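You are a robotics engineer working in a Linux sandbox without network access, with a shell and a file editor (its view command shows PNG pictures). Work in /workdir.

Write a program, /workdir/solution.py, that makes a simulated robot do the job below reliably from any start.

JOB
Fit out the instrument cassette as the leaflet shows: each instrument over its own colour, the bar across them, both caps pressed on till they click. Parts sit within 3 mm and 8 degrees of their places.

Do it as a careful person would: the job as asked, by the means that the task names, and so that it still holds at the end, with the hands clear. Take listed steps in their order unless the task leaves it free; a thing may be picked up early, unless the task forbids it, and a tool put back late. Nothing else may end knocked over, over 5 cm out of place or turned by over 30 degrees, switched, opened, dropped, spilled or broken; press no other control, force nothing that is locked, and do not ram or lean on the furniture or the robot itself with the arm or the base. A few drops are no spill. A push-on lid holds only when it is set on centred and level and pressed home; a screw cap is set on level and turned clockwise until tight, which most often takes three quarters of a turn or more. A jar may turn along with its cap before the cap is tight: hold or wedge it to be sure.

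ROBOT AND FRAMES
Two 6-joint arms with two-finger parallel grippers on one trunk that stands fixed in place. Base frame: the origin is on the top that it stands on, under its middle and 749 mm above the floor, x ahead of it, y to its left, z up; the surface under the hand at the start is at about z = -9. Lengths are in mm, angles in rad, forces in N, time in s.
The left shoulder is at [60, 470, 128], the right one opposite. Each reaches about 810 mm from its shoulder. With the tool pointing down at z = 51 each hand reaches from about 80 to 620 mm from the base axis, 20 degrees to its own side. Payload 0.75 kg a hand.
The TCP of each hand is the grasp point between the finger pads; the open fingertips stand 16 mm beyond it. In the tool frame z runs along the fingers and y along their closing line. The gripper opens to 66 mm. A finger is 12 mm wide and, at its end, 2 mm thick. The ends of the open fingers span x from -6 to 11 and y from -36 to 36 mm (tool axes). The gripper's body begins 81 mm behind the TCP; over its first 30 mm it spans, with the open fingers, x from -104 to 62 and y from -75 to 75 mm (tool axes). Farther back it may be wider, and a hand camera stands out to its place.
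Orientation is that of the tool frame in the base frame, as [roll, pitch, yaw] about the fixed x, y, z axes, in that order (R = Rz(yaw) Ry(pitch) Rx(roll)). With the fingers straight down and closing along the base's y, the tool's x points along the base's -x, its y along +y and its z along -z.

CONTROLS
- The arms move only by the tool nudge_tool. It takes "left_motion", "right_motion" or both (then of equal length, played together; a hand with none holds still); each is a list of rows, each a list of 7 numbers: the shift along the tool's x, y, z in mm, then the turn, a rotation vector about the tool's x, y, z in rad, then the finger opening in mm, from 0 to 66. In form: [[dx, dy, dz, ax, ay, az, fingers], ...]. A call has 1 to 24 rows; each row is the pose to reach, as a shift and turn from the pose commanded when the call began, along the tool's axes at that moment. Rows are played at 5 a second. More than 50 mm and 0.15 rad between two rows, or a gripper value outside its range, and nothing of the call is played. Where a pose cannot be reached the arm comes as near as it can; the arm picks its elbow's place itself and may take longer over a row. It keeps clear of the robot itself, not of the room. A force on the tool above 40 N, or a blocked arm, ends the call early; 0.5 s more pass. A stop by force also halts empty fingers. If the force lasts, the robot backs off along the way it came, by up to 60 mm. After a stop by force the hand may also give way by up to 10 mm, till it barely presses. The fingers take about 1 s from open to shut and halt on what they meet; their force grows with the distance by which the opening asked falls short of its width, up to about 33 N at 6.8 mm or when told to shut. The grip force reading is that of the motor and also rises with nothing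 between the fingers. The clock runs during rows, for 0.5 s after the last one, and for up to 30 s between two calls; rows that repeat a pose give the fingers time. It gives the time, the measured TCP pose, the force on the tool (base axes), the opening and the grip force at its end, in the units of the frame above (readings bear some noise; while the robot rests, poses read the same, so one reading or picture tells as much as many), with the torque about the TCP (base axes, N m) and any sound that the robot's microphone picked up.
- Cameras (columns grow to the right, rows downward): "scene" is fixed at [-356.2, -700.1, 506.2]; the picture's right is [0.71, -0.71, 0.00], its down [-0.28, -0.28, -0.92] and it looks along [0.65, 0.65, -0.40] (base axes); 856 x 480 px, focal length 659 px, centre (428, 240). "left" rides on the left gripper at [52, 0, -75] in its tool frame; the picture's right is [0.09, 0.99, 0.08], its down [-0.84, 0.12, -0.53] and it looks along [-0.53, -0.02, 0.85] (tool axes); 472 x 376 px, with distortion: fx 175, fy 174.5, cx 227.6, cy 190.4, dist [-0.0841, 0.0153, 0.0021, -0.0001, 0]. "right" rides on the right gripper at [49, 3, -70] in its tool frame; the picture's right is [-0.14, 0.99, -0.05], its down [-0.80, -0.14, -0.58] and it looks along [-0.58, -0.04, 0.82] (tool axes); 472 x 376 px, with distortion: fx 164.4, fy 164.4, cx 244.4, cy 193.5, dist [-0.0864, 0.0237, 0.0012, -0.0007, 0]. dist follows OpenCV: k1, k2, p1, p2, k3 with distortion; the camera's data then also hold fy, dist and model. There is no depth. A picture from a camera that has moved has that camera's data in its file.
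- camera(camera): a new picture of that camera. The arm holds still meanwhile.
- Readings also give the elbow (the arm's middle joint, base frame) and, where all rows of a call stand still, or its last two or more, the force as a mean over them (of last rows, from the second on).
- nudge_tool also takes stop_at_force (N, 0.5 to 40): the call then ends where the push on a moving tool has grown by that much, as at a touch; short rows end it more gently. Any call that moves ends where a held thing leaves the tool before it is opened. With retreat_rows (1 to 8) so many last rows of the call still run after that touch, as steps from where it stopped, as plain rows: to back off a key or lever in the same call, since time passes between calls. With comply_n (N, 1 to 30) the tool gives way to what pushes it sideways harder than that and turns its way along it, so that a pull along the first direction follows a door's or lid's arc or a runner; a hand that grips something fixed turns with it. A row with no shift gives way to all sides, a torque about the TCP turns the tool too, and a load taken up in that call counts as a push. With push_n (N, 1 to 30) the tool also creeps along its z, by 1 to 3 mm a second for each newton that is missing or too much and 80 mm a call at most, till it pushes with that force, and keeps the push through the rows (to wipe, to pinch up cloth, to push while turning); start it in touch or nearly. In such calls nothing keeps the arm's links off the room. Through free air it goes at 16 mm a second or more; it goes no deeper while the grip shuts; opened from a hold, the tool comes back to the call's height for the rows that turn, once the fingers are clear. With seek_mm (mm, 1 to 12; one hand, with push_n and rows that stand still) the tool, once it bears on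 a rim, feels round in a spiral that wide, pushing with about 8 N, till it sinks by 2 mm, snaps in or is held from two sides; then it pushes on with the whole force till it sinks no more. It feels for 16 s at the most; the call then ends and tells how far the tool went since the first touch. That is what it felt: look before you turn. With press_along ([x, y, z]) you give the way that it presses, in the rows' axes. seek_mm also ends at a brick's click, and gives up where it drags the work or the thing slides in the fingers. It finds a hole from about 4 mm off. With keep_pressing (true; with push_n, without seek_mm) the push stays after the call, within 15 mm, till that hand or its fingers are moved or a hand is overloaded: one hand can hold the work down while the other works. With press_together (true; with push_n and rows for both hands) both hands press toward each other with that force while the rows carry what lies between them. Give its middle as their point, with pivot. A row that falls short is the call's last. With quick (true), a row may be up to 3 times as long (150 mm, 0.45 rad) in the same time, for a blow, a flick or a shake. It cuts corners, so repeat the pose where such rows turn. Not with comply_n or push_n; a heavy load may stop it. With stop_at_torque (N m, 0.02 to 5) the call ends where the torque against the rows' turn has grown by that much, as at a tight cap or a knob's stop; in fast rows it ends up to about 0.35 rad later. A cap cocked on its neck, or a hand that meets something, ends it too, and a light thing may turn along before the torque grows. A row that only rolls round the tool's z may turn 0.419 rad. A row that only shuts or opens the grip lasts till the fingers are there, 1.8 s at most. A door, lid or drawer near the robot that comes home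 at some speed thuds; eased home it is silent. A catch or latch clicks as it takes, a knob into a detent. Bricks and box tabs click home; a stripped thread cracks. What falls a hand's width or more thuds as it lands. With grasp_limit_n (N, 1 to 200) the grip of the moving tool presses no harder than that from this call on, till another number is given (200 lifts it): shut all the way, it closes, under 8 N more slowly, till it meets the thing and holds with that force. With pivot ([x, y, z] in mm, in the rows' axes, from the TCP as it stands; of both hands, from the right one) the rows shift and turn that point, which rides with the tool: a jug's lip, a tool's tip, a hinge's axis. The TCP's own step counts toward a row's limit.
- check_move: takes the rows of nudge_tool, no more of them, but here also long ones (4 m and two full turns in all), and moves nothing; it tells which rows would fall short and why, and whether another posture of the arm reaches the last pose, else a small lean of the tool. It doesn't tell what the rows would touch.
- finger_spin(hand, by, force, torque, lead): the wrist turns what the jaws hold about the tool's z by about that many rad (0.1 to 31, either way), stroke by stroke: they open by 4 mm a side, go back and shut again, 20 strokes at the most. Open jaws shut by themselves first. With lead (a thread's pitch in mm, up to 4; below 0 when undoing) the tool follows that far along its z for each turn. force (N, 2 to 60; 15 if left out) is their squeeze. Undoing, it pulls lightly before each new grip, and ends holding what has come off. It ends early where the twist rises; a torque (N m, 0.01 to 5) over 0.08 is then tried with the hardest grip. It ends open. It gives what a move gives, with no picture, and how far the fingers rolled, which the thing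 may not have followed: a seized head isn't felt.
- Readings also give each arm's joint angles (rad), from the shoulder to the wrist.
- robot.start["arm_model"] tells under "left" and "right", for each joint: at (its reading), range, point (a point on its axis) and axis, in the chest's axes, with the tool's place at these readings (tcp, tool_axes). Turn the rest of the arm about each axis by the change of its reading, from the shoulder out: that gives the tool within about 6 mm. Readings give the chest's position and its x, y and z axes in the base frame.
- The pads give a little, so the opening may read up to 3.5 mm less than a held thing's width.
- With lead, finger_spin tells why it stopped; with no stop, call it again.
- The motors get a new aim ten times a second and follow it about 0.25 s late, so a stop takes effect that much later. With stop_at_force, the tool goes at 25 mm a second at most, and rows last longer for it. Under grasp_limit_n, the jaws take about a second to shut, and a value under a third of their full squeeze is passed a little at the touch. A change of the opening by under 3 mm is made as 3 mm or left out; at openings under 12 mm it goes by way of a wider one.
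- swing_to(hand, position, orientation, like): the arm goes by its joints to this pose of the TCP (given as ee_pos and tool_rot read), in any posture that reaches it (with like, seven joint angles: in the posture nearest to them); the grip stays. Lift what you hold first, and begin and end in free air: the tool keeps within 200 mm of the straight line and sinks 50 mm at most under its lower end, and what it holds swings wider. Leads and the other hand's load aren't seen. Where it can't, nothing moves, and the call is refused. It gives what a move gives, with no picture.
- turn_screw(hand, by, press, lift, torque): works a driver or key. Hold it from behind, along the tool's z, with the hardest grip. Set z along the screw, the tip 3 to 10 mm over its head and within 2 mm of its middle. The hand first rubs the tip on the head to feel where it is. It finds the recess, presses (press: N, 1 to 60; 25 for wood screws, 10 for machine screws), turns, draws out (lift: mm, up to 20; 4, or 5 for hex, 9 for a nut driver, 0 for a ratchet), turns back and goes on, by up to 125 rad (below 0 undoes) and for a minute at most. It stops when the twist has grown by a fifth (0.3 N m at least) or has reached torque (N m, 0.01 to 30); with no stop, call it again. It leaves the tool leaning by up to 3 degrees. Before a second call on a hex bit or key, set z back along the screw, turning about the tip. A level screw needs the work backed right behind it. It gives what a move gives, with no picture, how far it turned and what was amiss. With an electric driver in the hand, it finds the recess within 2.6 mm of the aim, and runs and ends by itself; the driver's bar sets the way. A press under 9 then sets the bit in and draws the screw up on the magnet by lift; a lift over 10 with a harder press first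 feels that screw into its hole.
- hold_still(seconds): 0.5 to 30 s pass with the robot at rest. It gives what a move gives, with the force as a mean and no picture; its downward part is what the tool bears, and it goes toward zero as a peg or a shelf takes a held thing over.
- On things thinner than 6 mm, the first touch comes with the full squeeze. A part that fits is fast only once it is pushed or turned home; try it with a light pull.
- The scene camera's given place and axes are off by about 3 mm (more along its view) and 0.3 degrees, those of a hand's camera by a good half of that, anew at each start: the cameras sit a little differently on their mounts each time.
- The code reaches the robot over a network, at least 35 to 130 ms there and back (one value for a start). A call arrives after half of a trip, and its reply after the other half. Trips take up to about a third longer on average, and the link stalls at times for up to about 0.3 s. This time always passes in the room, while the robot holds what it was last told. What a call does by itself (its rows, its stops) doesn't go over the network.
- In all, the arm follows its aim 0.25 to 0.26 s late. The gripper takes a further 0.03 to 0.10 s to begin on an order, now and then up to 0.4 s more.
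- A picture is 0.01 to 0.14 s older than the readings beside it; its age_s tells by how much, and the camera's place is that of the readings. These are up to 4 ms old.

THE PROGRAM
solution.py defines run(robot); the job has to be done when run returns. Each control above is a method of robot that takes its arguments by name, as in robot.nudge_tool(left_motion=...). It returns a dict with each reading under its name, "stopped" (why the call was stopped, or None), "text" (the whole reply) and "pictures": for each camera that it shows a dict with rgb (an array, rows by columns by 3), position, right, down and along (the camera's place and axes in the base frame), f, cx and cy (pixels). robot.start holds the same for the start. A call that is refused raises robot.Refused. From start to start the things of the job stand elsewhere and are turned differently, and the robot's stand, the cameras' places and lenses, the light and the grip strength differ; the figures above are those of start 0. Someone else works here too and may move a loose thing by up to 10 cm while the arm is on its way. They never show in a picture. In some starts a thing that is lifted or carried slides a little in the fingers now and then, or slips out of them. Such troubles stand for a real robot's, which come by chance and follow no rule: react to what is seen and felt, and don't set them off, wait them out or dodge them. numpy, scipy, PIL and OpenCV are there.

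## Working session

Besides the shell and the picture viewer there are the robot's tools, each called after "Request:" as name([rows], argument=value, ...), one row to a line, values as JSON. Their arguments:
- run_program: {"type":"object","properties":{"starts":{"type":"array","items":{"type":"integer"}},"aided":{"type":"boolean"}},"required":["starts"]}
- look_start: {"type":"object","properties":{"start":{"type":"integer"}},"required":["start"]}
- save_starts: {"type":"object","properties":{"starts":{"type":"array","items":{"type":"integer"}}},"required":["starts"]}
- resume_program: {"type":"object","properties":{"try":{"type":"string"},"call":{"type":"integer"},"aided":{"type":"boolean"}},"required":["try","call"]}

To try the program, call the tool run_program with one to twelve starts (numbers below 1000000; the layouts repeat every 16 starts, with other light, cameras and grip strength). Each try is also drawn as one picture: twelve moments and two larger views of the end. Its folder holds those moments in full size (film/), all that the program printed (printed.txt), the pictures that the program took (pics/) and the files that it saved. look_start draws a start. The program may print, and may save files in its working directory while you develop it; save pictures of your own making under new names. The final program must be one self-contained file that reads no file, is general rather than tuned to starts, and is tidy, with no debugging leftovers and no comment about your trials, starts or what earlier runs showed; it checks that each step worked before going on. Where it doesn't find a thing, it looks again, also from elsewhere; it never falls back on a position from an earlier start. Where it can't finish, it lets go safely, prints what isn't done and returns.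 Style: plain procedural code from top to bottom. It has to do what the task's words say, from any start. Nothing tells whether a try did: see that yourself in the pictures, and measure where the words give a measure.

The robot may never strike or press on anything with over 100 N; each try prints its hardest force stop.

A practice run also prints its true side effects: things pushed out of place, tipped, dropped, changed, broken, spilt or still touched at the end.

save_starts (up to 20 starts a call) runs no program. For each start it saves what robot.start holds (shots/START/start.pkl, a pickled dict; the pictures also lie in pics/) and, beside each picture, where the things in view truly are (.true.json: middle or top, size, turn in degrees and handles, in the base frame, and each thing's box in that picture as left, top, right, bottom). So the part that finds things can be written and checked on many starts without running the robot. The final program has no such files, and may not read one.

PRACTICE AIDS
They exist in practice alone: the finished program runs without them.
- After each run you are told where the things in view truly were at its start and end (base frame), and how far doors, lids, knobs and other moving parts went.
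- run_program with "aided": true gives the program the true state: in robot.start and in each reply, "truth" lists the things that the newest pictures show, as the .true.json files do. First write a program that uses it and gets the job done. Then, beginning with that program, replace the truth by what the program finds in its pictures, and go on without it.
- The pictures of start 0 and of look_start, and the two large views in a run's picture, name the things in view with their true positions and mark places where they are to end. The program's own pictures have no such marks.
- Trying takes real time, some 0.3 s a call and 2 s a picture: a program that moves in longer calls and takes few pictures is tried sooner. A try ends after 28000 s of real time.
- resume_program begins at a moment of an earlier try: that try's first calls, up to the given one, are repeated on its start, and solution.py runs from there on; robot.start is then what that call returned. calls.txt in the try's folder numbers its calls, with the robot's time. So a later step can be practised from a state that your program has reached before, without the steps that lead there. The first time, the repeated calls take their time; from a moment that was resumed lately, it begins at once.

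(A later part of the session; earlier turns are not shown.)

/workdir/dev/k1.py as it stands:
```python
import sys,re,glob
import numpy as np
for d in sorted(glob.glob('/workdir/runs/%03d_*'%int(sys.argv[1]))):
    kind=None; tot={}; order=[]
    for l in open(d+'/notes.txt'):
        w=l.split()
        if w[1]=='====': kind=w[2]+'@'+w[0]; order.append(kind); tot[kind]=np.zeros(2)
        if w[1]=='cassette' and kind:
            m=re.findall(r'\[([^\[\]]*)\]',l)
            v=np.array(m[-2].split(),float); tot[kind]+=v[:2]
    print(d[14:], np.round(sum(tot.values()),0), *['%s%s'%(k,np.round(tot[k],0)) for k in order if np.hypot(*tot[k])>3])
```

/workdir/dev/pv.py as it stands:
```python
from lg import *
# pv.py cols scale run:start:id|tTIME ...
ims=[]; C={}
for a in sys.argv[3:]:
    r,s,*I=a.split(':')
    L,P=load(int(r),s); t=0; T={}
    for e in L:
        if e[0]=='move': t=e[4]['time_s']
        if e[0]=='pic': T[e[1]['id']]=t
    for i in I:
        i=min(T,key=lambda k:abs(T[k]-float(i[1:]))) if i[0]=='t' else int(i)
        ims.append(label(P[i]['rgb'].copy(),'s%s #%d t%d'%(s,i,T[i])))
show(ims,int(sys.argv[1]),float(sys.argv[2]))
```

Request:
run_program(starts=[54,59,61,63,66,71,69,72,70,79])

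```text
start 54: the program ran to its end; ended at 707 s after 542 calls; force stops 0; side effects: none; picture: runs/034_start54/film.png
truly, at the start (base frame, mm): instrument comb middle [507.0, -302.0, 9.0], turned 148.0 degrees; instrument comb middle [188.0, -258.0, 9.0], turned -28.0 degrees; red mirror middle [356.0, 332.0, 17.0], turned -98.0 degrees; orange probe middle [372.0, 449.0, 17.0], turned -98.0 degrees; yellow explorer middle [344.0, 255.0, 17.0], turned 82.0 degrees; green scaler middle [367.0, 409.0, 17.0], turned 82.0 degrees; blue plugger middle [377.0, 487.0, 17.0], turned -98.0 degrees; purple burnisher middle [361.0, 371.0, 17.0], turned -98.0 degrees; black excavator middle [350.0, 294.0, 17.0], turned -98.0 degrees; dappen pot middle [140.0, -66.0, 15.0], turned 102.0 degrees; bur holder middle [158.0, 10.0, 18.0], turned -82.0 degrees; pellet dispenser middle [403.0, -168.0, 15.0], turned -82.0 degrees; hold-down bar middle [390.0, -217.0, 5.0], turned 13.0 degrees; bar cap middle [488.0, 446.0, 6.0], turned 149.0 degrees; bar cap middle [455.0, 262.0, 6.0], turned 103.0 degrees; instrument cassette middle [348.0, 72.0, 21.0], turned -92.0 degrees
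truly, at the end (base frame, mm): instrument comb middle [320.0, 97.0, 12.0], turned -92.0 degrees; instrument comb middle [383.0, 95.0, 12.0], turned -92.0 degrees; red mirror middle [354.0, 171.0, 17.0], turned -92.0 degrees; orange probe middle [353.0, 146.0, 17.0], turned -92.0 degrees; yellow explorer middle [352.0, 120.0, 17.0], turned -91.0 degrees; green scaler middle [351.0, 95.0, 17.0], turned -92.0 degrees; blue plugger middle [350.0, 71.0, 17.0], turned -92.0 degrees; purple burnisher middle [350.0, 46.0, 17.0], turned -92.0 degrees; black excavator middle [349.0, 20.0, 17.0], turned -92.0 degrees; dappen pot middle [401.0, -42.0, 18.0], turned -2.0 degrees; bur holder middle [346.0, -41.0, 22.0], turned 88.0 degrees; pellet dispenser middle [293.0, -40.0, 18.0], turned -92.0 degrees; hold-down bar middle [351.0, 95.0, 29.0], turned 88.0 degrees; bar cap middle [348.0, -5.0, 43.0], turned 166.0 degrees; bar cap middle [353.0, 196.0, 43.0], turned -26.0 degrees; model molar middle [309.0, -466.0, 27.0], turned -92.0 degrees
203 Trying again: the comb has moved
The cassette is fitted out.

start 59: the program ran to its end; ended at 1049 s after 715 calls; force stops 0; side effects: none; picture: runs/034_start59/film.png
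truly, at the start (base frame, mm): instrument comb middle [295.0, -126.0, 2.0], turned -25.0 degrees; instrument comb middle [374.0, -303.0, 2.0], turned 30.0 degrees; red mirror middle [355.0, 403.0, 11.0], turned -51.0 degrees; orange probe middle [251.0, 529.0, 11.0], turned -51.0 degrees; yellow explorer middle [406.0, 339.0, 11.0], turned -51.0 degrees; green scaler middle [380.0, 370.0, 11.0], turned -51.0 degrees; blue plugger middle [277.0, 498.0, 11.0], turned -51.0 degrees; purple burnisher middle [303.0, 467.0, 11.0], turned -51.0 degrees; black excavator middle [329.0, 434.0, 11.0], turned -51.0 degrees; dappen pot middle [203.0, 109.0, 8.0], turned -57.0 degrees; bur holder middle [622.0, -221.0, 12.0], turned -26.0 degrees; pellet dispenser middle [253.0, -327.0, 8.0], turned 45.0 degrees; hold-down bar middle [296.0, -191.0, -2.0], turned -7.0 degrees; bar cap middle [567.0, 286.0, 0.0], turned -1.0 degrees; bar cap middle [554.0, 511.0, 0.0], turned 177.0 degrees; model molar middle [387.0, -467.0, 19.0], turned -92.0 degrees
truly, at the end (base frame, mm): instrument comb middle [439.0, 130.0, 6.0], turned -94.0 degrees; instrument comb middle [373.0, 134.0, 6.0], turned -94.0 degrees; red mirror middle [412.0, 211.0, 11.0], turned -93.0 degrees; orange probe middle [409.0, 184.0, 11.0], turned -94.0 degrees; yellow explorer middle [407.0, 158.0, 11.0], turned -94.0 degrees; green scaler middle [405.0, 132.0, 11.0], turned -93.0 degrees; blue plugger middle [404.0, 105.0, 11.0], turned -94.0 degrees; purple burnisher middle [401.0, 79.0, 11.0], turned -94.0 degrees; black excavator middle [400.0, 52.0, 11.0], turned -94.0 degrees; dappen pot middle [451.0, -15.0, 12.0], turned -86.0 degrees; bur holder middle [395.0, -11.0, 16.0], turned 86.0 degrees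; pellet dispenser middle [339.0, -6.0, 12.0], turned 176.0 degrees; hold-down bar middle [298.0, -191.0, -2.0], turned -7.0 degrees; bar cap middle [567.0, 286.0, 0.0], turned -1.0 degrees; bar cap middle [554.0, 511.0, 0.0], turned 177.0 degrees; model premolar middle [290.0, -463.0, 20.0], turned -92.0 degrees
740 Trying again: the bar does not go into its place
791 Trying again: the bar is not where it was
822 Trying again: the bar is not where it was
854 Trying again: the bar is not where it was
885 Trying again: the bar is not where it was
916 Trying again: the bar is not where it was
947 Trying again: the bar is not where it was
979 Trying again: the bar is not where it was
1011 Trying again: the bar is not where it was
1044 Trying again: the bar is not where it was
Traceback (most recent call last):
  File "solution.py", line 1840, in run
    fit_in(*steps[0])
    ~~~~~~^^^^^^^^^^^
  File "solution.py", line 1818, in fit_in
    raise RuntimeError(f"the {kind} could not be fitted")
RuntimeError: the bar could not be fitted

Stopped, as the bar could not be fitted. Not fitted: bar, cap, cap.

start 61: the program ran to its end; ended at 884 s after 640 calls; force stops 0; side effects: none; picture: runs/034_start61/film.png
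truly, at the start (base frame, mm): instrument comb middle [349.0, -184.0, 4.0], turned -15.0 degrees; instrument comb middle [353.0, -432.0, 4.0], turned -18.0 degrees; red mirror middle [341.0, 346.0, 13.0], turned -125.0 degrees; orange probe middle [431.0, 478.0, 13.0], turned -124.0 degrees; yellow explorer middle [296.0, 280.0, 13.0], turned -124.0 degrees; green scaler middle [386.0, 412.0, 13.0], turned -124.0 degrees; blue plugger middle [318.0, 313.0, 13.0], turned -124.0 degrees; purple burnisher middle [409.0, 445.0, 13.0], turned -124.0 degrees; black excavator middle [363.0, 379.0, 13.0], turned -124.0 degrees; bur holder middle [567.0, -333.0, 14.0], turned -18.0 degrees; pellet dispenser middle [222.0, -69.0, 11.0], turned 11.0 degrees; hold-down bar middle [399.0, -287.0, 0.0], turned -33.0 degrees; bar cap middle [230.0, 91.0, 2.0], turned 115.0 degrees; bar cap middle [552.0, 241.0, 2.0], turned 65.0 degrees; instrument cassette middle [403.0, 17.0, 17.0], turned -99.0 degrees; instrument rest middle [363.0, 379.0, 6.0], turned -124.0 degrees
truly, at the end (base frame, mm): instrument comb middle [380.0, 44.0, 8.0], turned -100.0 degrees; instrument comb middle [444.0, 33.0, 8.0], turned -100.0 degrees; red mirror middle [425.0, 114.0, 13.0], turned -100.0 degrees; orange probe middle [420.0, 89.0, 13.0], turned -100.0 degrees; yellow explorer middle [416.0, 63.0, 13.0], turned -100.0 degrees; green scaler middle [411.0, 38.0, 13.0], turned -100.0 degrees; blue plugger middle [408.0, 13.0, 13.0], turned -100.0 degrees; purple burnisher middle [404.0, -13.0, 13.0], turned -100.0 degrees; black excavator middle [399.0, -38.0, 13.0], turned -100.0 degrees; dappen pot middle [442.0, -108.0, 14.0], turned -66.0 degrees; bur holder middle [387.0, -98.0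, 18.0], turned 80.0 degrees; pellet dispenser middle [333.0, -89.0, 14.0], turned -100.0 degrees; hold-down bar middle [412.0, 40.0, 26.0], turned -100.0 degrees; bar cap middle [429.0, 140.0, 40.0], turned -55.0 degrees; bar cap middle [394.0, -62.0, 40.0], turned -55.0 degrees; instrument rest middle [363.0, 379.0, 6.0], turned -124.0 degrees
492 Trying again: the dispenser has moved
751 Trying again: the cap has not clicked
The cassette is fitted out.

start 63: the program ran to its end; ended at 730 s after 548 calls; force stops 0; side effects: none; picture: runs/034_start63/film.png
truly, at the start (base frame, mm): instrument comb middle [118.0, -96.0, 4.0], turned -3.0 degrees; instrument comb middle [325.0, -134.0, 4.0], turned 3.0 degrees; red mirror middle [270.0, 301.0, 13.0], turned -88.0 degrees; orange probe middle [265.0, 426.0, 13.0], turned -88.0 degrees; yellow explorer middle [262.0, 509.0, 13.0], turned 92.0 degrees; green scaler middle [264.0, 468.0, 13.0], turned 92.0 degrees; blue plugger middle [267.0, 386.0, 13.0], turned -88.0 degrees; purple burnisher middle [268.0, 343.0, 13.0], turned 92.0 degrees; black excavator middle [261.0, 550.0, 13.0], turned -88.0 degrees; dappen pot middle [135.0, 56.0, 11.0], turned 155.0 degrees; bur holder middle [497.0, -224.0, 15.0], turned -153.0 degrees; pellet dispenser middle [549.0, -272.0, 11.0], turned 63.0 degrees; hold-down bar middle [235.0, -211.0, 0.0], turned -6.0 degrees; bar cap middle [375.0, 414.0, 2.0], turned 57.0 degrees; bar cap middle [415.0, 503.0, 2.0], turned -98.0 degrees; instrument cassette middle [304.0, 102.0, 18.0], turned -84.0 degrees
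truly, at the end (base frame, mm): instrument comb middle [336.0, 132.0, 8.0], turned 96.0 degrees; instrument comb middle [269.0, 125.0, 8.0], turned 96.0 degrees; red mirror middle [295.0, 208.0, 13.0], turned -84.0 degrees; orange probe middle [296.0, 181.0, 13.0], turned -84.0 degrees; yellow explorer middle [299.0, 155.0, 13.0], turned -84.0 degrees; green scaler middle [303.0, 128.0, 13.0], turned -84.0 degrees; blue plugger middle [304.0, 102.0, 13.0], turned -84.0 degrees; purple burnisher middle [308.0, 76.0, 13.0], turned -84.0 degrees; black excavator middle [310.0, 48.0, 13.0], turned -84.0 degrees; dappen pot middle [374.0, -9.0, 15.0], turned -59.0 degrees; bur holder middle [317.0, -15.0, 19.0], turned 96.0 degrees; pellet dispenser middle [260.0, -21.0, 15.0], turned 5.0 degrees; hold-down bar middle [302.0, 129.0, 26.0], turned -84.0 degrees; bar cap middle [291.0, 236.0, 41.0], turned -130.0 degrees; bar cap middle [313.0, 23.0, 41.0], turned 51.0 degrees; model molar middle [331.0, -434.0, 25.0], turned -84.0 degrees
The cassette is fitted out.

start 66: the program ran to its end; ended at 834 s after 594 calls; force stops 0; side effects: none; picture: runs/034_start66/film.png
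truly, at the start (base frame, mm): instrument comb middle [148.0, 90.0, 3.0], turned -80.0 degrees; instrument comb middle [503.0, -174.0, 3.0], turned -137.0 degrees; red mirror middle [265.0, 448.0, 11.0], turned -117.0 degrees; orange probe middle [335.0, 586.0, 11.0], turned -117.0 degrees; yellow explorer middle [230.0, 379.0, 11.0], turned 63.0 degrees; green scaler middle [300.0, 517.0, 11.0], turned -116.0 degrees; blue plugger middle [317.0, 552.0, 11.0], turned -117.0 degrees; purple burnisher middle [282.0, 483.0, 11.0], turned -117.0 degrees; black excavator middle [247.0, 414.0, 11.0], turned -117.0 degrees; dappen pot middle [251.0, -105.0, 9.0], turned -64.0 degrees; bur holder middle [341.0, -72.0, 12.0], turned 3.0 degrees; pellet dispenser middle [339.0, -149.0, 9.0], turned 19.0 degrees; hold-down bar middle [285.0, -215.0, -2.0], turned -3.0 degrees; bar cap middle [89.0, 336.0, 0.0], turned 89.0 degrees; model premolar middle [398.0, -472.0, 24.0], turned -84.0 degrees; model incisor middle [346.0, -478.0, 25.0], turned -84.0 degrees
truly, at the end (base frame, mm): instrument comb middle [339.0, 140.0, 6.0], turned 97.0 degrees; instrument comb middle [276.0, 133.0, 6.0], turned -83.0 degrees; red mirror middle [299.0, 211.0, 11.0], turned -83.0 degrees; orange probe middle [303.0, 185.0, 11.0], turned -83.0 degrees; yellow explorer middle [304.0, 161.0, 11.0], turned -83.0 degrees; green scaler middle [308.0, 136.0, 11.0], turned -83.0 degrees; blue plugger middle [310.0, 111.0, 11.0], turned -83.0 degrees; purple burnisher middle [312.0, 87.0, 11.0], turned -83.0 degrees; black excavator middle [315.0, 62.0, 11.0], turned -84.0 degrees; dappen pot middle [376.0, 8.0, 12.0], turned 161.0 degrees; bur holder middle [322.0, 2.0, 16.0], turned 97.0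 degrees; pellet dispenser middle [269.0, -4.0, 12.0], turned -174.0 degrees; hold-down bar middle [307.0, 137.0, 23.0], turned -84.0 degrees; bar cap middle [318.0, 37.0, 37.0], turned -84.0 degrees; bar cap middle [295.0, 236.0, 37.0], turned 52.0 degrees; model molar middle [340.0, -421.0, 23.0], turned -84.0 degrees
174 Trying again: the comb has moved
737 Trying again: the cap does not sit right
The cassette is fitted out.

start 71: the program ran to its end; ended at 786 s after 575 calls; force stops 0; side effects: none; picture: runs/034_start71/film.png
truly, at the start (base frame, mm): instrument comb middle [339.0, -92.0, 9.0], turned 3.0 degrees; instrument comb middle [413.0, -164.0, 9.0], turned 2.0 degrees; red mirror middle [261.0, 366.0, 18.0], turned -92.0 degrees; orange probe middle [267.0, 531.0, 18.0], turned -92.0 degrees; yellow explorer middle [263.0, 448.0, 18.0], turned 88.0 degrees; green scaler middle [257.0, 282.0, 18.0], turned 88.0 degrees; blue plugger middle [265.0, 490.0, 18.0], turned -92.0 degrees; purple burnisher middle [258.0, 324.0, 18.0], turned -92.0 degrees; black excavator middle [262.0, 407.0, 18.0], turned -92.0 degrees; dappen pot middle [496.0, -95.0, 15.0], turned -9.0 degrees; bur holder middle [440.0, -265.0, 19.0], turned 157.0 degrees; pellet dispenser middle [231.0, 20.0, 15.0], turned -48.0 degrees; hold-down bar middle [289.0, -197.0, 4.0], turned 1.0 degrees; bar cap middle [428.0, 589.0, 6.0], turned 76.0 degrees; instrument cassette middle [379.0, 99.0, 22.0], turned -89.0 degrees; cassette leaflet middle [631.0, 121.0, 140.0], turned -89.0 degrees
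truly, at the end (base frame, mm): instrument comb middle [415.0, 127.0, 13.0], turned 91.0 degrees; instrument comb middle [348.0, 126.0, 13.0], turned -89.0 degrees; red mirror middle [380.0, 206.0, 18.0], turned -89.0 degrees; orange probe middle [381.0, 179.0, 18.0], turned -89.0 degrees; yellow explorer middle [381.0, 153.0, 18.0], turned -89.0 degrees; green scaler middle [380.0, 127.0, 18.0], turned -89.0 degrees; blue plugger middle [381.0, 100.0, 18.0], turned -89.0 degrees; purple burnisher middle [382.0, 73.0, 18.0], turned -89.0 degrees; black excavator middle [383.0, 46.0, 18.0], turned -89.0 degrees; dappen pot middle [441.0, -18.0, 19.0], turned 95.0 degrees; bur holder middle [384.0, -18.0, 23.0], turned 91.0 degrees; pellet dispenser middle [327.0, -19.0, 19.0], turned -88.0 degrees; hold-down bar middle [381.0, 127.0, 31.0], turned 91.0 degrees; bar cap middle [379.0, 234.0, 45.0], turned -87.0 degrees; bar cap middle [383.0, 20.0, 45.0], turned -45.0 degrees; model molar middle [377.0, -441.0, 29.0], turned -57.0 degrees
516 Trying again: the bur holder has moved
The cassette is fitted out.

start 69: the program ran to its end; ended at 712 s after 525 calls; force stops 0; side effects: none; picture: runs/034_start69/film.png
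truly, at the start (base frame, mm): instrument comb middle [299.0, -118.0, 2.0], turned -8.0 degrees; instrument comb middle [144.0, -6.0, 2.0], turned 83.0 degrees; red mirror middle [458.0, 403.0, 11.0], turned -113.0 degrees; orange probe middle [504.0, 511.0, 11.0], turned -113.0 degrees; yellow explorer middle [415.0, 295.0, 11.0], turned 67.0 degrees; green scaler middle [489.0, 475.0, 11.0], turned -113.0 degrees; blue plugger middle [474.0, 440.0, 11.0], turned -113.0 degrees; purple burnisher middle [445.0, 367.0, 11.0], turned -113.0 degrees; black excavator middle [429.0, 331.0, 11.0], turned -113.0 degrees; dappen pot middle [604.0, -153.0, 8.0], turned 92.0 degrees; bur holder middle [112.0, -262.0, 12.0], turned 121.0 degrees; pellet dispenser middle [281.0, -292.0, 8.0], turned -63.0 degrees; hold-down bar middle [319.0, -206.0, -2.0], turned -22.0 degrees; bar cap middle [264.0, 286.0, 0.0], turned -76.0 degrees; bar cap middle [156.0, 349.0, 0.0], turned -77.0 degrees; instrument cassette middle [369.0, 91.0, 15.0], turned -91.0 degrees
truly, at the end (base frame, mm): instrument comb middle [404.0, 113.0, 6.0], turned -91.0 degrees; instrument comb middle [341.0, 115.0, 6.0], turned -92.0 degrees; red mirror middle [374.0, 189.0, 11.0], turned -92.0 degrees; orange probe middle [373.0, 163.0, 11.0], turned -92.0 degrees; yellow explorer middle [374.0, 138.0, 11.0], turned -92.0 degrees; green scaler middle [373.0, 113.0, 11.0], turned -92.0 degrees; blue plugger middle [371.0, 88.0, 11.0], turned -92.0 degrees; purple burnisher middle [370.0, 64.0, 11.0], turned -91.0 degrees; black excavator middle [370.0, 38.0, 11.0], turned -91.0 degrees; dappen pot middle [423.0, -24.0, 12.0], turned 130.0 degrees; bur holder middle [368.0, -22.0, 16.0], turned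 -91.0 degrees; pellet dispenser middle [314.0, -22.0, 12.0], turned -92.0 degrees; hold-down bar middle [372.0, 114.0, 23.0], turned -91.0 degrees; bar cap middle [375.0, 214.0, 37.0], turned 179.0 degrees; bar cap middle [369.0, 14.0, 37.0], turned 88.0 degrees; model molar middle [340.0, -421.0, 23.0], turned -95.0 degrees
The cassette is fitted out.

start 72: the program ran to its end; ended at 778 s after 573 calls; force stops 0; side effects: none; picture: runs/034_start72/film.png
truly, at the start (base frame, mm): instrument comb middle [182.0, -7.0, 2.0], turned -82.0 degrees; instrument comb middle [130.0, -276.0, 2.0], turned -93.0 degrees; red mirror middle [376.0, 466.0, 11.0], turned 87.0 degrees; orange probe middle [367.0, 267.0, 11.0], turned 87.0 degrees; yellow explorer middle [374.0, 426.0, 11.0], turned -93.0 degrees; green scaler middle [371.0, 346.0, 11.0], turned 87.0 degrees; blue plugger middle [369.0, 307.0, 11.0], turned 87.0 degrees; purple burnisher middle [372.0, 386.0, 11.0], turned 87.0 degrees; black excavator middle [364.0, 228.0, 11.0], turned -93.0 degrees; dappen pot middle [472.0, -255.0, 8.0], turned -150.0 degrees; bur holder middle [460.0, -400.0, 12.0], turned -119.0 degrees; pellet dispenser middle [264.0, -264.0, 8.0], turned 66.0 degrees; hold-down bar middle [355.0, -206.0, -2.0], turned -4.0 degrees; bar cap middle [238.0, 168.0, 0.0], turned 29.0 degrees; bar cap middle [597.0, 368.0, 0.0], turned 17.0 degrees; instrument rest middle [370.0, 346.0, 4.0], turned -93.0 degrees
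truly, at the end (base frame, mm): instrument comb middle [385.0, 62.0, 6.0], turned 90.0 degrees; instrument comb middle [321.0, 62.0, 6.0], turned 90.0 degrees; red mirror middle [353.0, 138.0, 11.0], turned -90.0 degrees; orange probe middle [353.0, 112.0, 11.0], turned -90.0 degrees; yellow explorer middle [352.0, 87.0, 11.0], turned -90.0 degrees; green scaler middle [353.0, 61.0, 11.0], turned -90.0 degrees; blue plugger middle [352.0, 36.0, 11.0], turned -90.0 degrees; purple burnisher middle [354.0, 11.0, 11.0], turned -90.0 degrees; black excavator middle [353.0, -15.0, 11.0], turned -90.0 degrees; dappen pot middle [408.0, -76.0, 12.0], turned 39.0 degrees; bur holder middle [352.0, -76.0, 16.0], turned 90.0 degrees; pellet dispenser middle [298.0, -76.0, 12.0], turned -89.0 degrees; hold-down bar middle [352.0, 62.0, 23.0], turned -90.0 degrees; bar cap middle [352.0, 164.0, 37.0], turned 47.0 degrees; bar cap middle [352.0, -40.0, 37.0], turned -28.0 degrees; model premolar middle [300.0, -465.0, 25.0], turned -107.0 degrees
636 Trying again: the cap has moved
The cassette is fitted out.

start 70: the program ran to its end; ended at 748 s after 537 calls; force stops 0; side effects: none; picture: runs/034_start70/film.png
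truly, at the start (base frame, mm): instrument comb middle [507.0, -302.0, 9.0], turned 148.0 degrees; instrument comb middle [188.0, -258.0, 9.0], turned -28.0 degrees; red mirror middle [356.0, 332.0, 17.0], turned -98.0 degrees; orange probe middle [372.0, 448.0, 17.0], turned -98.0 degrees; yellow explorer middle [344.0, 254.0, 17.0], turned 82.0 degrees; green scaler middle [367.0, 409.0, 17.0], turned 82.0 degrees; blue plugger middle [378.0, 486.0, 17.0], turned -98.0 degrees; purple burnisher middle [361.0, 371.0, 17.0], turned -98.0 degrees; black excavator middle [350.0, 293.0, 17.0], turned -98.0 degrees; dappen pot middle [140.0, -66.0, 15.0], turned 102.0 degrees; bur holder middle [158.0, 10.0, 18.0], turned -82.0 degrees; pellet dispenser middle [403.0, -169.0, 15.0], turned -82.0 degrees; hold-down bar middle [390.0, -217.0, 5.0], turned 12.0 degrees; bar cap middle [488.0, 445.0, 6.0], turned 149.0 degrees; bar cap middle [455.0, 262.0, 6.0], turned 103.0 degrees; instrument rest middle [361.0, 371.0, 11.0], turned -98.0 degrees
truly, at the end (base frame, mm): instrument comb middle [316.0, 98.0, 12.0], turned -91.0 degrees; instrument comb middle [379.0, 97.0, 12.0], turned -91.0 degrees; red mirror middle [348.0, 173.0, 17.0], turned -91.0 degrees; orange probe middle [348.0, 147.0, 17.0], turned -91.0 degrees; yellow explorer middle [346.0, 122.0, 17.0], turned -91.0 degrees; green scaler middle [346.0, 97.0, 17.0], turned -91.0 degrees; blue plugger middle [346.0, 72.0, 17.0], turned -91.0 degrees; purple burnisher middle [346.0, 47.0, 17.0], turned -91.0 degrees; black excavator middle [346.0, 21.0, 17.0], turned -91.0 degrees; dappen pot middle [399.0, -40.0, 18.0], turned 15.0 degrees; bur holder middle [345.0, -39.0, 22.0], turned 89.0 degrees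; pellet dispenser middle [291.0, -39.0, 18.0], turned -91.0 degrees; hold-down bar middle [347.0, 98.0, 29.0], turned -91.0 degrees; bar cap middle [349.0, 198.0, 43.0], turned -5.0 degrees; bar cap middle [345.0, -3.0, 43.0], turned 133.0 degrees; model molar middle [309.0, -466.0, 27.0], turned -92.0 degrees
592 Trying again: the right arm stopped: stopped in row 8 (right hand): the held thing left the tool; the commanded pose is now the measured one
The cassette is fitted out.

start 79: the program ran to its end; ended at 748 s after 549 calls; force stops 0; side effects: none; picture: runs/034_start79/film.png
truly, at the start (base frame, mm): instrument comb middle [118.0, -96.0, 4.0], turned -3.0 degrees; instrument comb middle [325.0, -134.0, 4.0], turned 3.0 degrees; red mirror middle [270.0, 301.0, 13.0], turned -88.0 degrees; orange probe middle [265.0, 427.0, 13.0], turned -88.0 degrees; yellow explorer middle [262.0, 509.0, 13.0], turned 92.0 degrees; green scaler middle [264.0, 468.0, 13.0], turned 92.0 degrees; blue plugger middle [267.0, 386.0, 13.0], turned -88.0 degrees; purple burnisher middle [268.0, 343.0, 13.0], turned 92.0 degrees; black excavator middle [261.0, 550.0, 13.0], turned -88.0 degrees; dappen pot middle [135.0, 56.0, 11.0], turned 155.0 degrees; bur holder middle [497.0, -224.0, 15.0], turned -153.0 degrees; pellet dispenser middle [549.0, -272.0, 11.0], turned 63.0 degrees; hold-down bar middle [235.0, -211.0, 0.0], turned -6.0 degrees; bar cap middle [374.0, 414.0, 2.0], turned 57.0 degrees; bar cap middle [415.0, 503.0, 2.0], turned -98.0 degrees; instrument cassette middle [304.0, 102.0, 18.0], turned -84.0 degrees
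truly, at the end (base frame, mm): instrument comb middle [337.0, 131.0, 8.0], turned 96.0 degrees; instrument comb middle [270.0, 124.0, 8.0], turned 96.0 degrees; red mirror middle [296.0, 207.0, 13.0], turned -84.0 degrees; orange probe middle [298.0, 180.0, 13.0], turned -84.0 degrees; yellow explorer middle [299.0, 153.0, 13.0], turned -84.0 degrees; green scaler middle [303.0, 127.0, 13.0], turned -84.0 degrees; blue plugger middle [306.0, 100.0, 13.0], turned -84.0 degrees; purple burnisher middle [308.0, 74.0, 13.0], turned -84.0 degrees; black excavator middle [312.0, 47.0, 13.0], turned -84.0 degrees; dappen pot middle [376.0, -11.0, 15.0], turned -53.0 degrees; bur holder middle [318.0, -16.0, 19.0], turned 96.0 degrees; pellet dispenser middle [261.0, -23.0, 15.0], turned -174.0 degrees; hold-down bar middle [303.0, 128.0, 26.0], turned -84.0 degrees; bar cap middle [314.0, 22.0, 41.0], turned 52.0 degrees; bar cap middle [292.0, 234.0, 41.0], turned 51.0 degrees; model molar middle [331.0, -434.0, 25.0], turned -84.0 degrees
677 Trying again: the cap has moved
The cassette is fitted out.
```

```bash
cd /workdir/dev && python3 sm.py 34 | cut -c1-200; python3 k1.py 34; awk '$1>=625 && $1<=825' ../runs/034_start59/notes.txt | grep -v travel | cut -c1-150; grep "spot bar" ../runs/034_start59/notes.txt
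```

```text
start 54 707 cpu 54.39
comb 200 r1.1 o99 n1 !the comb has moved
comb 212 L47(570 -276 0 -0.0 0.0 1.0 98) trav-3 r1.4 o99 n93 h87-75 ch1 hops1 d0/-1 C58 -0.1 0.0 0.1 0 6 -2 s86
start 59 1049 cpu 119.31
bur  513 trav0 r36.3 o89 n71 h38-38 ch0
bur  561 L121(199 -39 0 -0.0 -0.0 1.0 90) r0.0 o95 n91 h68-60 ch1 hops1 d-2/-2 C131 0.2 -0.6 -0.8 0 8 -4 s85
bar  654 r1.9 o92 n87 h76-41 ch14 hops12 d7/6 d9/6 d8/14 d9/12 d9/12 d9/13 d6/8 d5/8 d7/7 d8/7 d8/5 d7/7 NOCAS !the bar does not go into its place
bar  743 L162(297 -190 0 -0.0 0.0 1.0 90) o64 !the bar is not where it was
bar  794 L168(296 -190 0 -0.0 -0.0 1.0 90) o66 !the bar is not where it was
bar  825 L174(297 -191 0 0.0 -0.0 1.0 91) o67 !the bar is not where it was
bar  857 L180(297 -191 0 -0.0 0.0 1.0 91) o65 !the bar is not where it was
bar  888 L186(297 -190 0 0.0 0.0 1.0 90) o67 !the bar is not where it was
bar  919 L192(297 -190 0 -0.0 -0.0 1.0 91) o66 !the bar is not where it was
bar  950 L198(296 -191 0 -0.0 -0.0 1.0 90) o66 !the bar is not where it was
bar  982 L204(297 -190 0 -0.0 0.0 1.0 92) o66 !the bar is not where it was
bar  1014 L210(297 -191 0 -0.0 -0.0 1.0 89) o66 !the bar is not where it was
start 61 884 cpu 64.18
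disp 471 refu5 r0.6 o99 n1 !the dispenser has moved
disp 499 L113(271 -26 0 -0.0 -0.0 1.0 84) L117(270 -26 0 0.0 -0.0 1.0 89) r0.6 o93 n80 h48-48 ch1 hops1 d1/1 C127 0.1 0.1 0.8 8 10 -4 s89
bar  648 r1.1 o77 n67 h91-28 ch1 hops1 d1/-0 C149 -0.3 -0.8 0.7 14 11 -3 s56
cap  686 l0.3 o88 n71 h65-63 ch1 hops1 d3/3 P27:33N C156 -0.0 0.1 0.6 -2 -25 -0 s84 !the cap has not clicked
cap  754 L158(426 144 38 0.0 -0.0 1.0 87) refu6 l0.8 o71 n45 h47-43 ch1 hops1 d-0/-0 P12:22N snap C168 0.1 -0.4 0.7 15 -4 -0 s83
start 63 730 cpu 46.84
bar  601 r1.6 o87 n86 h79-42 ch1 hops1 d-1/-0 C137 0.1 -0.9 2.3 0 31 -0 s57
start 66 834 cpu 59.94
comb 171 l0.0 o99 n1 !the comb has moved
comb 181 L39(183 44 0 0.0 0.0 1.0 94) l0.5 o98 n96 h87-85 ch1 hops1 d-1/-0 C50 0.5 0.4 -0.4 -5 9 0 s95
oran 330 l0.9 o98 n93 h74-57 ch1 hops1 d-1/-0 C74 2.1 -0.8 1.0 -0 -1 4 s88
bar  659 r1.9 o99 n84 h88-49 ch1 hops1 d0/-0 C144 0.6 -0.0 2.4 -3 23 -4 s57
cap  700 l0.3 o85 n78 h81-73 ch1 hops1 d3/3 P15:16N C151 -2.5 -1.0 2.8 20 -172 0 s84 !the cap does not sit right
cap  742 L153(292 240 39 0.2 0.1 1.0 94) l0.6 o83 n69 h65-65 ch1 hops1 d1/1 P9:18N snap
start 69 712 cpu 45.63
bar  594 r2.3 o83 n64 h79-56 ch1 hops1 d1/2 C136 0.7 -0.1 1.9 3 25 -1 s53
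start 70 748 cpu 55.01
bar  581 r1.8 o93 n81 !the right arm stopped: stopped in row 8 (right hand): the held thing l
bar  599 L132(377 -186 0 -0.0 0.0 1.0 97) r1.9 o96 n92 h80-45 ch1 hops1 d1/-0 C143 -0.7 0.9 1.9 -9 -19 4 s62
start 71 786 cpu 53.08
bur  514 r0.0 o84 n0 !the bur holder has moved
bur  525 L119(358 -281 0 0.0 0.0 1.0 83) L123(358 -281 0 -0.0 -0.0 1.0 88) r0.0 o83 n81 h67-55 ch1 hops1 d-2/-2 C133 0.0 -0.3 -0.6 -1 -5 -1 s91
bar  646 r2.6 o72 n67 h85-53 ch2 hops5 d2/1 C152 1.0 -0.5 1.4 -4 11 -3 s57 NOCAS NOCAS NOCAS NOCAS NOCAS
start 72 778 cpu 53.81
blue 368 l0.8 o94 n98 h84-34 ch1 hops2 d1/2 d1/1 C93 -1.5 -1.9 0.9 -0 8 5 s71
blac 446 l1.7 o90 n92 h91-37 ch1 hops1 d-0/0 C109 2.5 -0.7 1.8 0 2 -4 s53
bar  595 r0.9 o88 n54 h85-59 ch2 hops1 d6/1 C139 1.0 0.1 1.6 -9 15 -8 s52
cap  633 l0.3 o82 n2 !the cap has moved
cap  646 L143(193 109 0 -0.0 0.0 1.0 82) L147(193 109 0 -0.0 0.0 1.0 82) l0.3 o82 n48 h81-79 ch1 hops1 d2/3 P15:20N snap
cap  713 trav-2 l1.4 o76 n87 h53-53 ch1 hops1 d3/3 P21:17N snap
start 79 748 cpu 50.
cap  674 l0.3 o89 n3 !the cap has moved
cap  683 L145(421 367 0 -0.0 0.0 1.0 93) l1.2 o82 n93 h87-80 ch2 hops1 d0/0 P18:20N snap
034_start54 [0. 0.]
034_start59 [-34.  20.] bar@649[-34.  20.]
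034_start61 [3. 4.] cap@751[2. 3.]
034_start63 [-0. -0.]
034_start66 [-0. -0.]
034_start69 [2. 1.]
034_start70 [-1. -2.]
034_start71 [0. 2.]
034_start72 [ 0. -0.]
034_start79 [-1.  1.]
625 settle 3 [0.47 0.17 0.94]
629 settle 3 [-1.21  2.82  1.38]
631 grip 27.5 28.67 [-2.07  1.54  0.62]
633 held 134 [ -0.16  -0.16   0.79 -14.13  21.35  -0.  ] 0.79 0.78
633 changed
636 held 135 [ 0.02 -0.02  0.26  7.2   3.22 -0.  ] 0.76 0.81
636 cassette 135 (array([0, 0]), array([-13.,   9.]), 146) [np.int64(137)] [-0.01  0.09 -0.59] [-1.13 -2.25 -0.24]
638 held 136 [ 0.11 -0.04 -0.02 15.82  2.17 -0.  ] 0.74 0.79
638 cassette 136 (array([0, 0]), array([-13.,   5.]), 95) [np.int64(90)] [-0.02 -0.17  0.18] [0.97 2.8  0.12]
640 hop 0 [0. 0.] [-0.47  0.19 -0.58 -0.47  0.13 -0.57] [1.6 2.1 7. ]
641 down [-0.45  0.09 -0.62 -0.45  0.03 -0.61] [-10.  -13.3   6.2]
649 check 138 [-0.42  0.62 -0.15 10.74 16.5   0.  ] 0.96
649 ==== bar
654 over 139 [ 0.29 -0.34 -0.15] 0.92
654 plan right 1.94 [-44.18   0.    20.79] [ 0.32  0.   -0.95] [-0.95  0.   -0.32]
658 near 140 [-0.9   0.47 -0.01] 0.87
659 settle 1 [ 0.94 -0.09  1.19]
660 settle 1 [1.09 0.36 0.42]
662 grip 14.5 15.55 [ 0.55 -0.56  0.1 ]
664 held 141 [ -0.94   0.21   1.4  -24.62  -1.49   0.55] 0.55 0.76
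664 changed
668 held 142 [-0.64  0.17 -3.45 13.01 14.27 -2.89] 0.6 0.72
668 changed
668 cassette 142 (array([0, 0]), array([-23.,  -4.]), 65) [np.int64(42)] [0.19 0.17 0.31] [ 2.08  3.3  -1.4 ]
669 held 143 [ -0.08  -0.19   2.3  -35.78 -11.06  12.18] 0.77 0.78
669 cassette 143 (array([0, 0]), array([-22.,  -1.]), 60) [np.int64(44)] [-0.08 -0.02 -0.13] [ 0.46 -1.52 -0.05]
671 hop 0 [0. 0.] [-0.48  0.32 10.99 -0.48 -0.07 10.61] [2.  3.2 4.2]
673 held 144 [ -1.53   0.03  -2.8  -55.32  11.69  20.41] 0.5 0.69
673 changed
673 cassette 144 (array([0, 0]), array([-13.,   1.]), 54) [np.int64(40)] [-0.13  0.17  0.13] [ 0.17 -1.88 -0.09]
673 down [0.73 0.21 6.58 0.73 0.34 6.29] [-6.4 -9.9 10.2]
677 hop 1 [ 0.19 -0.05] [ 0.68  0.68 12.56  0.68  1.05 12.06] [2.6 4.  5.6]
678 held 145 [  0.06  -0.12  -1.1  -50.58  20.87  18.19] 0.44 0.7
678 changed
678 cassette 145 (array([0, 0]), array([-17.,  -3.]), 61) [np.int64(46)] [-1.34  0.67 -0.13] [-0.07  0.18 -0.49]
678 down [0.07 0.37 8.54 0.06 0.99 6.48] [ 4.3  6.5 17. ]
680 held 146 [  1.54   0.44  -3.08  43.89  39.42 -21.29] 0.42 0.59
680 changed
680 cassette 146 (array([0, 0]), array([-22.,  -4.]), 64) [np.int64(45)] [-0.    0.12  0.12] [0.3  0.99 0.86]
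683 hop 2 [-0.08 -0.39] [-1.64  0.4  13.05 -1.66  1.04 10.73] [1.2 3.2 8.4]
685 held 147 [  0.01   1.17  -2.71 -39.54  16.75  25.91] 0.52 0.49
685 cassette 147 (array([1, 0]), array([-10.,  -3.]), 52) [np.int64(39)] [-5.49  4.03 -0.21] [  2.26  -2.07 -16.47]
685 down [-2.47  0.14  8.36 -2.54  2.67 13.58] [ 4.9  3.8 18.3]
688 hop 3 [ 0.58 -0.68] [-0.55 -0.21 14.14 -0.56 -0.11 12.92] [-2.5 -6.1  6.9]
690 held 148 [ -0.75   0.26  -1.29  47.41  14.93 -19.79] 0.52 0.52
690 cassette 148 (array([1, 0]), array([-14.,  -4.]), 56) [np.int64(40)] [-5.32  2.64  0.09] [-2.88  1.14 -2.86]
690 down [-2.52  0.94  8.81 -2.54  1.98 11.89] [-0.6 -1.9 15.3]
692 held 149 [ -0.74  -0.16   3.92  32.29 -13.47 -15.23] 0.37 0.44
692 cassette 149 (array([0, 0]), array([-18.,  -4.]), 64) [np.int64(44)] [-0.89  0.62 -0.28] [ 0.43  1.9  -0.94]
695 hop 4 [ 0.31 -0.7 ] [-0.18  0.1  11.98 -0.18  0.53 11.31] [0.4 1.7 7.2]
696 held 150 [-0.75  0.44 -0.18  1.43  0.92 -6.33] 0.32 0.44
696 changed
696 cassette 150 (array([0, 0]), array([-12.,  -4.]), 51) [np.int64(39)] [-5.25  2.6   0.35] [ 2.55 -2.15 -3.11]
696 down [-1.89  0.94  8.93 -1.92  2.95 12.21] [ 4.1  6.4 17.9]
700 hop 5 [ 1.27 -1.16] [ 0.99 -1.54 13.14  0.99 -0.23 12.28] [2.1 2.9 7.7]
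702 held 151 [ -1.57  -0.68   3.01   7.19  -8.79 -11.4 ] 0.32 0.41
702 cassette 151 (array([1, 0]), array([-12.,  -4.]), 53) [np.int64(40)] [-5.64  3.69 -0.06] [ 2.51  1.84 -5.51]
702 down [-1.54  0.57  8.93 -1.58  2.97 12.52] [ 6.8  8.5 18.3]
703 held 152 [  0.38  -1.18   4.81  85.2   -4.36 -36.9 ] 0.14 0.5
703 changed
703 cassette 152 (array([0, 0]), array([-15.,  -4.]), 57) [np.int64(43)] [-0.39  0.54 -0.15] [-6.93 -2.01  0.88]
706 hop 6 [0.29 0.26] [-0.27  0.04 11.02 -0.27  0.88  9.88] [1.7 2.4 5.4]
707 held 153 [-1.4  -0.41 -0.94 -8.66  6.   10.47] 0.48 0.66
707 changed
707 cassette 153 (array([0, 0]), array([-11.,  -2.]), 50) [np.int64(36)] [-1.93  0.88 -0.02] [ 3.32 -1.96 -2.18]
707 down [ 0.82 -0.39  6.35  0.82  0.22  7.51] [ 7.2  9.2 15.8]
712 hop 7 [ 0.08 -1.31] [-0.08 -0.29 11.69 -0.09 -0.1  10.26] [2.5 4.3 5.5]
714 held 154 [ -0.08  -0.43  -2.23  59.4   16.87 -24.04] 0.58 0.63
714 cassette 154 (array([0, 0]), array([-13.,  -3.]), 45) [np.int64(33)] [-1.74  1.    0.05] [ 1.25  0.26 -0.92]
714 down [ 0.69 -0.65  5.42  0.67  0.05  7.82] [ 8.5 10.9 17.7]
716 held 155 [ 1.46 -0.1   3.45 -8.37 20.3   4.3 ] 0.32 0.63
716 changed
716 cassette 155 (array([0, 0]), array([-21.,  -6.]), 42) [np.int64(26)] [0.04 0.27 0.04] [ 1.85  3.9  -2.21]
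719 hop 8 [ 1.44 -0.32] [ 1.02 -0.38 10.89  1.02  0.66  9.38] [1.8 3.  4.5]
720 held 156 [-1.57  0.16 -4.22  4.82  9.21 -8.37] 0.38 0.64
720 changed
720 cassette 156 (array([0, 0]), array([-14.,  -2.]), 43) [np.int64(33)] [-1.36  0.19 -0.06] [-0.59 -1.95  2.1 ]
720 down [ 0.72 -0.74  7.22  0.72  0.92  6.98] [ 6.4  8.5 14.6]
725 hop 9 [-0.73 -0.14] [-0.78 -0.04 11.49 -0.78  0.38 11.04] [2.3 4.2 5. ]
727 held 157 [  0.06   0.17  -1.01 -35.65  22.84  17.84] 0.45 0.7
727 changed
727 no cassette 157
727 down [ 1.2  -0.54  8.22  1.2  -0.47  7.16] [ 7.9 11.6 17. ]
729 held 158 [  0.44  -0.46   0.6  -20.49  33.17  10.25] 0.39 0.6
729 changed
729 cassette 158 (array([0, 0]), array([-16.,  -2.]), 42) [np.int64(25)] [-0.67  0.54  0.18] [-0.9   1.2  -5.48]
732 hop 10 [ 0.82 -1.69] [-0.18 -0.7  10.07 -0.19  0.74  8.61] [-1.4 -2.5  4.8]
734 held 159 [ -0.22   0.32   0.19 -30.41  15.94  21.9 ] 0.28 0.59
734 changed
734 cassette 159 (array([0, 0]), array([-15.,  -1.]), 34) [np.int64(23)] [-2.29  0.89  0.31] [ 0.18  4.38 -0.49]
734 down [ 0.5  -0.43  7.77  0.48  0.57  5.49] [-1.4 -3.8 13.9]
738 hop 11 [0.98 0.37] [ 0.06 -0.3  12.29  0.05  0.42 12.03] [3.7 3.6 5.2]
740 held 160 [ -0.01  -0.06   0.95 -52.55  20.94  27.81] 0.36 0.6
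740 changed
740 cassette 160 (array([0, 0]), array([-14.,  -5.]), 33) [np.int64(23)] [-1.85  0.73 -0.43] [-0.18 -6.27 -1.7 ]
740 down [ 1.08 -0.33  6.97  1.08  0.83  6.6 ] [ 4.7  3.6 14.5]
740 SETBACK the bar does not go into its place
740 ==== bar
763 cassette 161 (array([0, 0]), array([-29.,  -2.]), 120) [np.int64(109)] [-0.18 -0.09 -0.24] [-4.61  1.76  3.83]
780 lies 162 [ 297.15 -190.92   -0.17] [-0.  0.  1.] 0.9
791 over 166 [-0.06  0.05 -0.05] 0.64
791 SETBACK the bar is not where it was
791 ==== bar
794 cassette 167 (array([0, 0]), array([-29.,  -0.]), 123) [np.int64(114)] [ 0.26  0.34 -0.1 ] [-0.44 -1.56 -0.48]
812 lies 168 [ 296.97 -190.99   -0.13] [-0. -0.  1.] 0.9
822 over 172 [-0.58 -0.31 -0.05] 0.66
822 SETBACK the bar is not where it was
822 ==== bar
825 cassette 173 (array([0, 0]), array([-30.,  -1.]), 121) [np.int64(112)] [-0.14 -0.1   0.17] [-0.04 -0.81 -0.33]
151 spot bar 0.80@296,-191 0.31@482,106 0.29@163,-469
```

```bash
cd /workdir/dev && awk '$1>=686 && $1<=840' ../runs/034_start61/notes.txt | grep -v -E "travel|refused" | cut -c1-130; echo;  awk '$1>=700 && $1<=740' ../runs/034_start66/notes.txt | grep -v -E "travel|refused" | cut -c1-130; python3 pv.py 4 1.0 34:61:152:154:156:166 34:66:146:147:149:151
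```

```text
686 over 150 [ 0.17 -0.14 -0.  ] 0.88
686 plan left 0.31 [ 0.  0. 19.] [ 0.  0. -1.] [-0.87 -0.5   0.  ]
689 near 151 [-0.32 -0.11  0.01] 0.71
690 settle 1 [ 0.31 -1.1   0.27]
692 settle 1 [-0.84 -0.44  0.37]
693 grip 17.8 19.21 [-0.24  0.42  0.33]
695 held 152 [-3.31  0.14  3.88 -3.96 65.47  0.  ] 0.12 0.65
695 changed
704 held 153 [ 0.24  0.33 -0.21 -2.81 27.26  0.  ] 0.69 0.66
704 cassette 153 (array([0, 0]), array([-11.,   7.]), 66) [np.int64(46)] [-0.09 -0.   -0.92] [-1.15  0.04  0.08]
706 held 154 [ 0.37  0.22 -0.49  8.52 23.46 -0.  ] 0.67 0.63
706 cassette 154 (array([0, 0]), array([-9.,  8.]), 67) [np.int64(46)] [-0.05  0.2   0.14] [ 0.28 -0.45 -0.34]
708 hop 0 [0. 0.] [0.52 0.16 2.78 0.52 0.19 2.76] [ 2.8 -3.3 10.9]
708 down [0.52 0.16 2.78 0.52 0.19 2.76] [ 2.8 -3.3 10.9]
708 press 6 [-0.05  0.52 -2.45] [ 3.3 -2.1  6.7]
709 press 9 [-0.1   0.9  -5.67] [ 3.6 -3.2 12.5]
710 press 12 [-0.09  0.97 -6.3 ] [ 5.6 -4.5 17.9]
712 press 15 [-0.05  0.96 -7.24] [ 3.6 -3.1 18.8]
714 press 18 [ 0.18  0.43 -8.38] [ 2.6 -2.6 21.5]
716 press 21 [ 0.69 -0.26 -9.62] [ 2.9 -3.6 21.5]
725 check 156 [ -0.04   0.09   0.61  -2.01 -24.73  -0.  ] 0.84
728 settle 1 [ 0.19  0.26 -0.51]
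731 press 6 [ 0.4  -0.09 -0.28] [ 2.  -0.9 13.4]
733 press 9 [ 0.83 -0.27 -0.81] [ 2.8 -4.8 21.2]
734 press 12 [ 0.81 -0.23 -0.77] [ 2.1 -2.9 23.3]
736 press 15 [ 0.73 -0.11 -0.93] [ 3.5 -3.4 25.3]
738 press 18 [ 0.9  -0.15 -1.07] [-1.9  0.5 25.8]
741 press 21 [ 0.97 -0.21 -1.12] [-3.3  2.5 28.3]
744 press 24 [ 1.52 -0.59 -1.02] [-9.4  8.6 26.8]
748 press 27 [ 2.89 -1.63 -1.18] [-2.6  0.3 33.1]
751 SETBACK the cap has not clicked
751 ==== cap
754 cassette 157 (array([0, 0]), array([-32.,  -7.]), 130) [np.int64(110)] [1.92 2.31 0.48] [ 0.68 -2.29 -9.5 ]
767 lies 158 [426.94 144.47  38.19] [ 0.02 -0.03  1.  ] 0.87
774 over 162 [0.25 0.42 0.01] 0.71
774 plan left 0.79 [ 0.  0. 19.] [ 0.  0. -1.] [ 0.5  -0.87  0.  ]
778 near 163 [ 0.25 -0.02  0.02] 0.45
779 settle 1 [-0.6   0.99 -0.69]
780 settle 1 [ 0.51  0.27 -0.12]
782 grip 17.8 19.21 [-0.3  -0.1   1.51]
784 held 164 [-0.08 -0.03  1.45 -1.18 82.54  0.  ] 0.48 0.47
784 changed
793 held 165 [ -1.04   0.5    2.3    2.17 -35.16  -0.  ] 0.43 0.43
793 cassette 165 (array([0, 0]), array([-8.,  7.]), 65) [np.int64(45)] [ 0.14  0.51 -0.16] [-0.72  0.36 -1.65]
794 held 166 [  -0.22    0.36    0.2     2.1  -141.22   -0.  ] 0.4 0.44
794 cassette 166 (array([0, 0]), array([-8.,  8.]), 64) [np.int64(43)] [ 0.12 -0.32  0.18] [ 0.6  -0.51  0.28]
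796 hop 0 [0. 0.] [-0.31  0.41 -0.03 -0.31  0.39 -0.05] [ 1.9 -1.1  6.3]
796 down [-0.31  0.41 -0.03 -0.31  0.39 -0.05] [ 1.9 -1.1  6.3]
797 press 6 [ 0.26 -0.13 -0.96] [ 4.9 -4.9 16.5]
798 press 9 [ 0.45 -0.06 -1.78] [ 4.9 -6.  19.8]
799 press 12 [ 0.48 -0.05 -1.93] [ 4.5 -4.8 22.3]
801 press 15 [ 0.37 -0.11 -1.71] [-3.5  3.9 21. ]
804 press 18 [ 0.62 -0.37 -1.87] [-0.9  0.9 24.2]
806 press 21 [ 1.44 -0.73 -1.95] [-10.2   9.5  21.9]
809 press 24 [ 1.9  -1.36 -3.27] [-9.6  8.6 23.6]
813 press 27 [ 2.02 -2.07 -6.17] [-3.7  4.1 24.5]
816 press 30 [ 1.99 -2.46 -8.53] [-3.4  1.5 25.7]
819 press 33 [  1.98  -2.85 -12.05] [-11.5  10.3  21.1]
829 check 168 [ 0.12 -0.39  0.67 14.51 -3.97 -0.  ] 0.83
832 settle 1 [-0.64  0.   -1.08]
835 press 6 [-0.06 -0.12 -0.99] [ 6.1 -6.  17.6]
836 press 9 [-0.01 -0.08 -0.99] [ 4.3 -5.6 20. ]
838 heard snap
838 press 12 [-0.17  0.04 -1.43] [ 2.5 -4.8 22.4]
840 ==== cap

700 over 145 [ 0.76  0.29 -0.  ] 0.85
700 plan left 0.28 [ 0.  0. 19.] [ 0.  0. -1.] [-0.87 -0.5   0.  ]
703 near 146 [-0.52 -0.14 -0.  ] 0.78
705 settle 1 [ 0.4  -0.89  0.2 ]
706 settle 1 [0.44 0.16 0.33]
707 grip 18.7 18.64 [-0.11 -0.66  0.21]
710 held 147 [ -1.54   0.12   2.23 -13.29  88.58   0.  ] 0.65 0.81
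710 changed
720 held 148 [ 0.15  0.2   0.16 25.39  7.03 -0.  ] 0.73 0.73
720 cassette 148 (array([0, 0]), array([-26.,   5.]), 98) [np.int64(56)] [-0.01  0.   -0.15] [-1.22  1.47  0.63]
722 held 149 [-0.02  0.19  0.4  16.5  21.02 -0.  ] 0.81 0.81
722 cassette 149 (array([0, 0]), array([-24.,   6.]), 93) [np.int64(53)] [-0.03 -0.06 -0.26] [-0.14  0.69 -0.22]
723 hop 0 [0. 0.] [ 0.12 -1.02  3.33  0.12 -0.97  3.23] [-0.2  0.6 12.6]
723 down [ 0.12 -1.02  3.33  0.12 -0.97  3.23] [-0.2  0.6 12.6]
724 press 6 [-0.62 -1.45 -2.33] [-1.3 -0.4 13.6]
726 press 9 [-0.72 -1.65 -5.46] [-1.4 -2.2 16.3]
727 press 12 [-0.72 -1.9  -7.11] [-3.8 -2.  17.3]
728 press 15 [ -0.45  -2.29 -10.21] [-2.8 -3.  15.6]
737 check 151 [  -2.55   -1.03    2.79   20.36 -172.5     0.  ] 0.84
737 SETBACK the cap does not sit right
737 ==== cap
```

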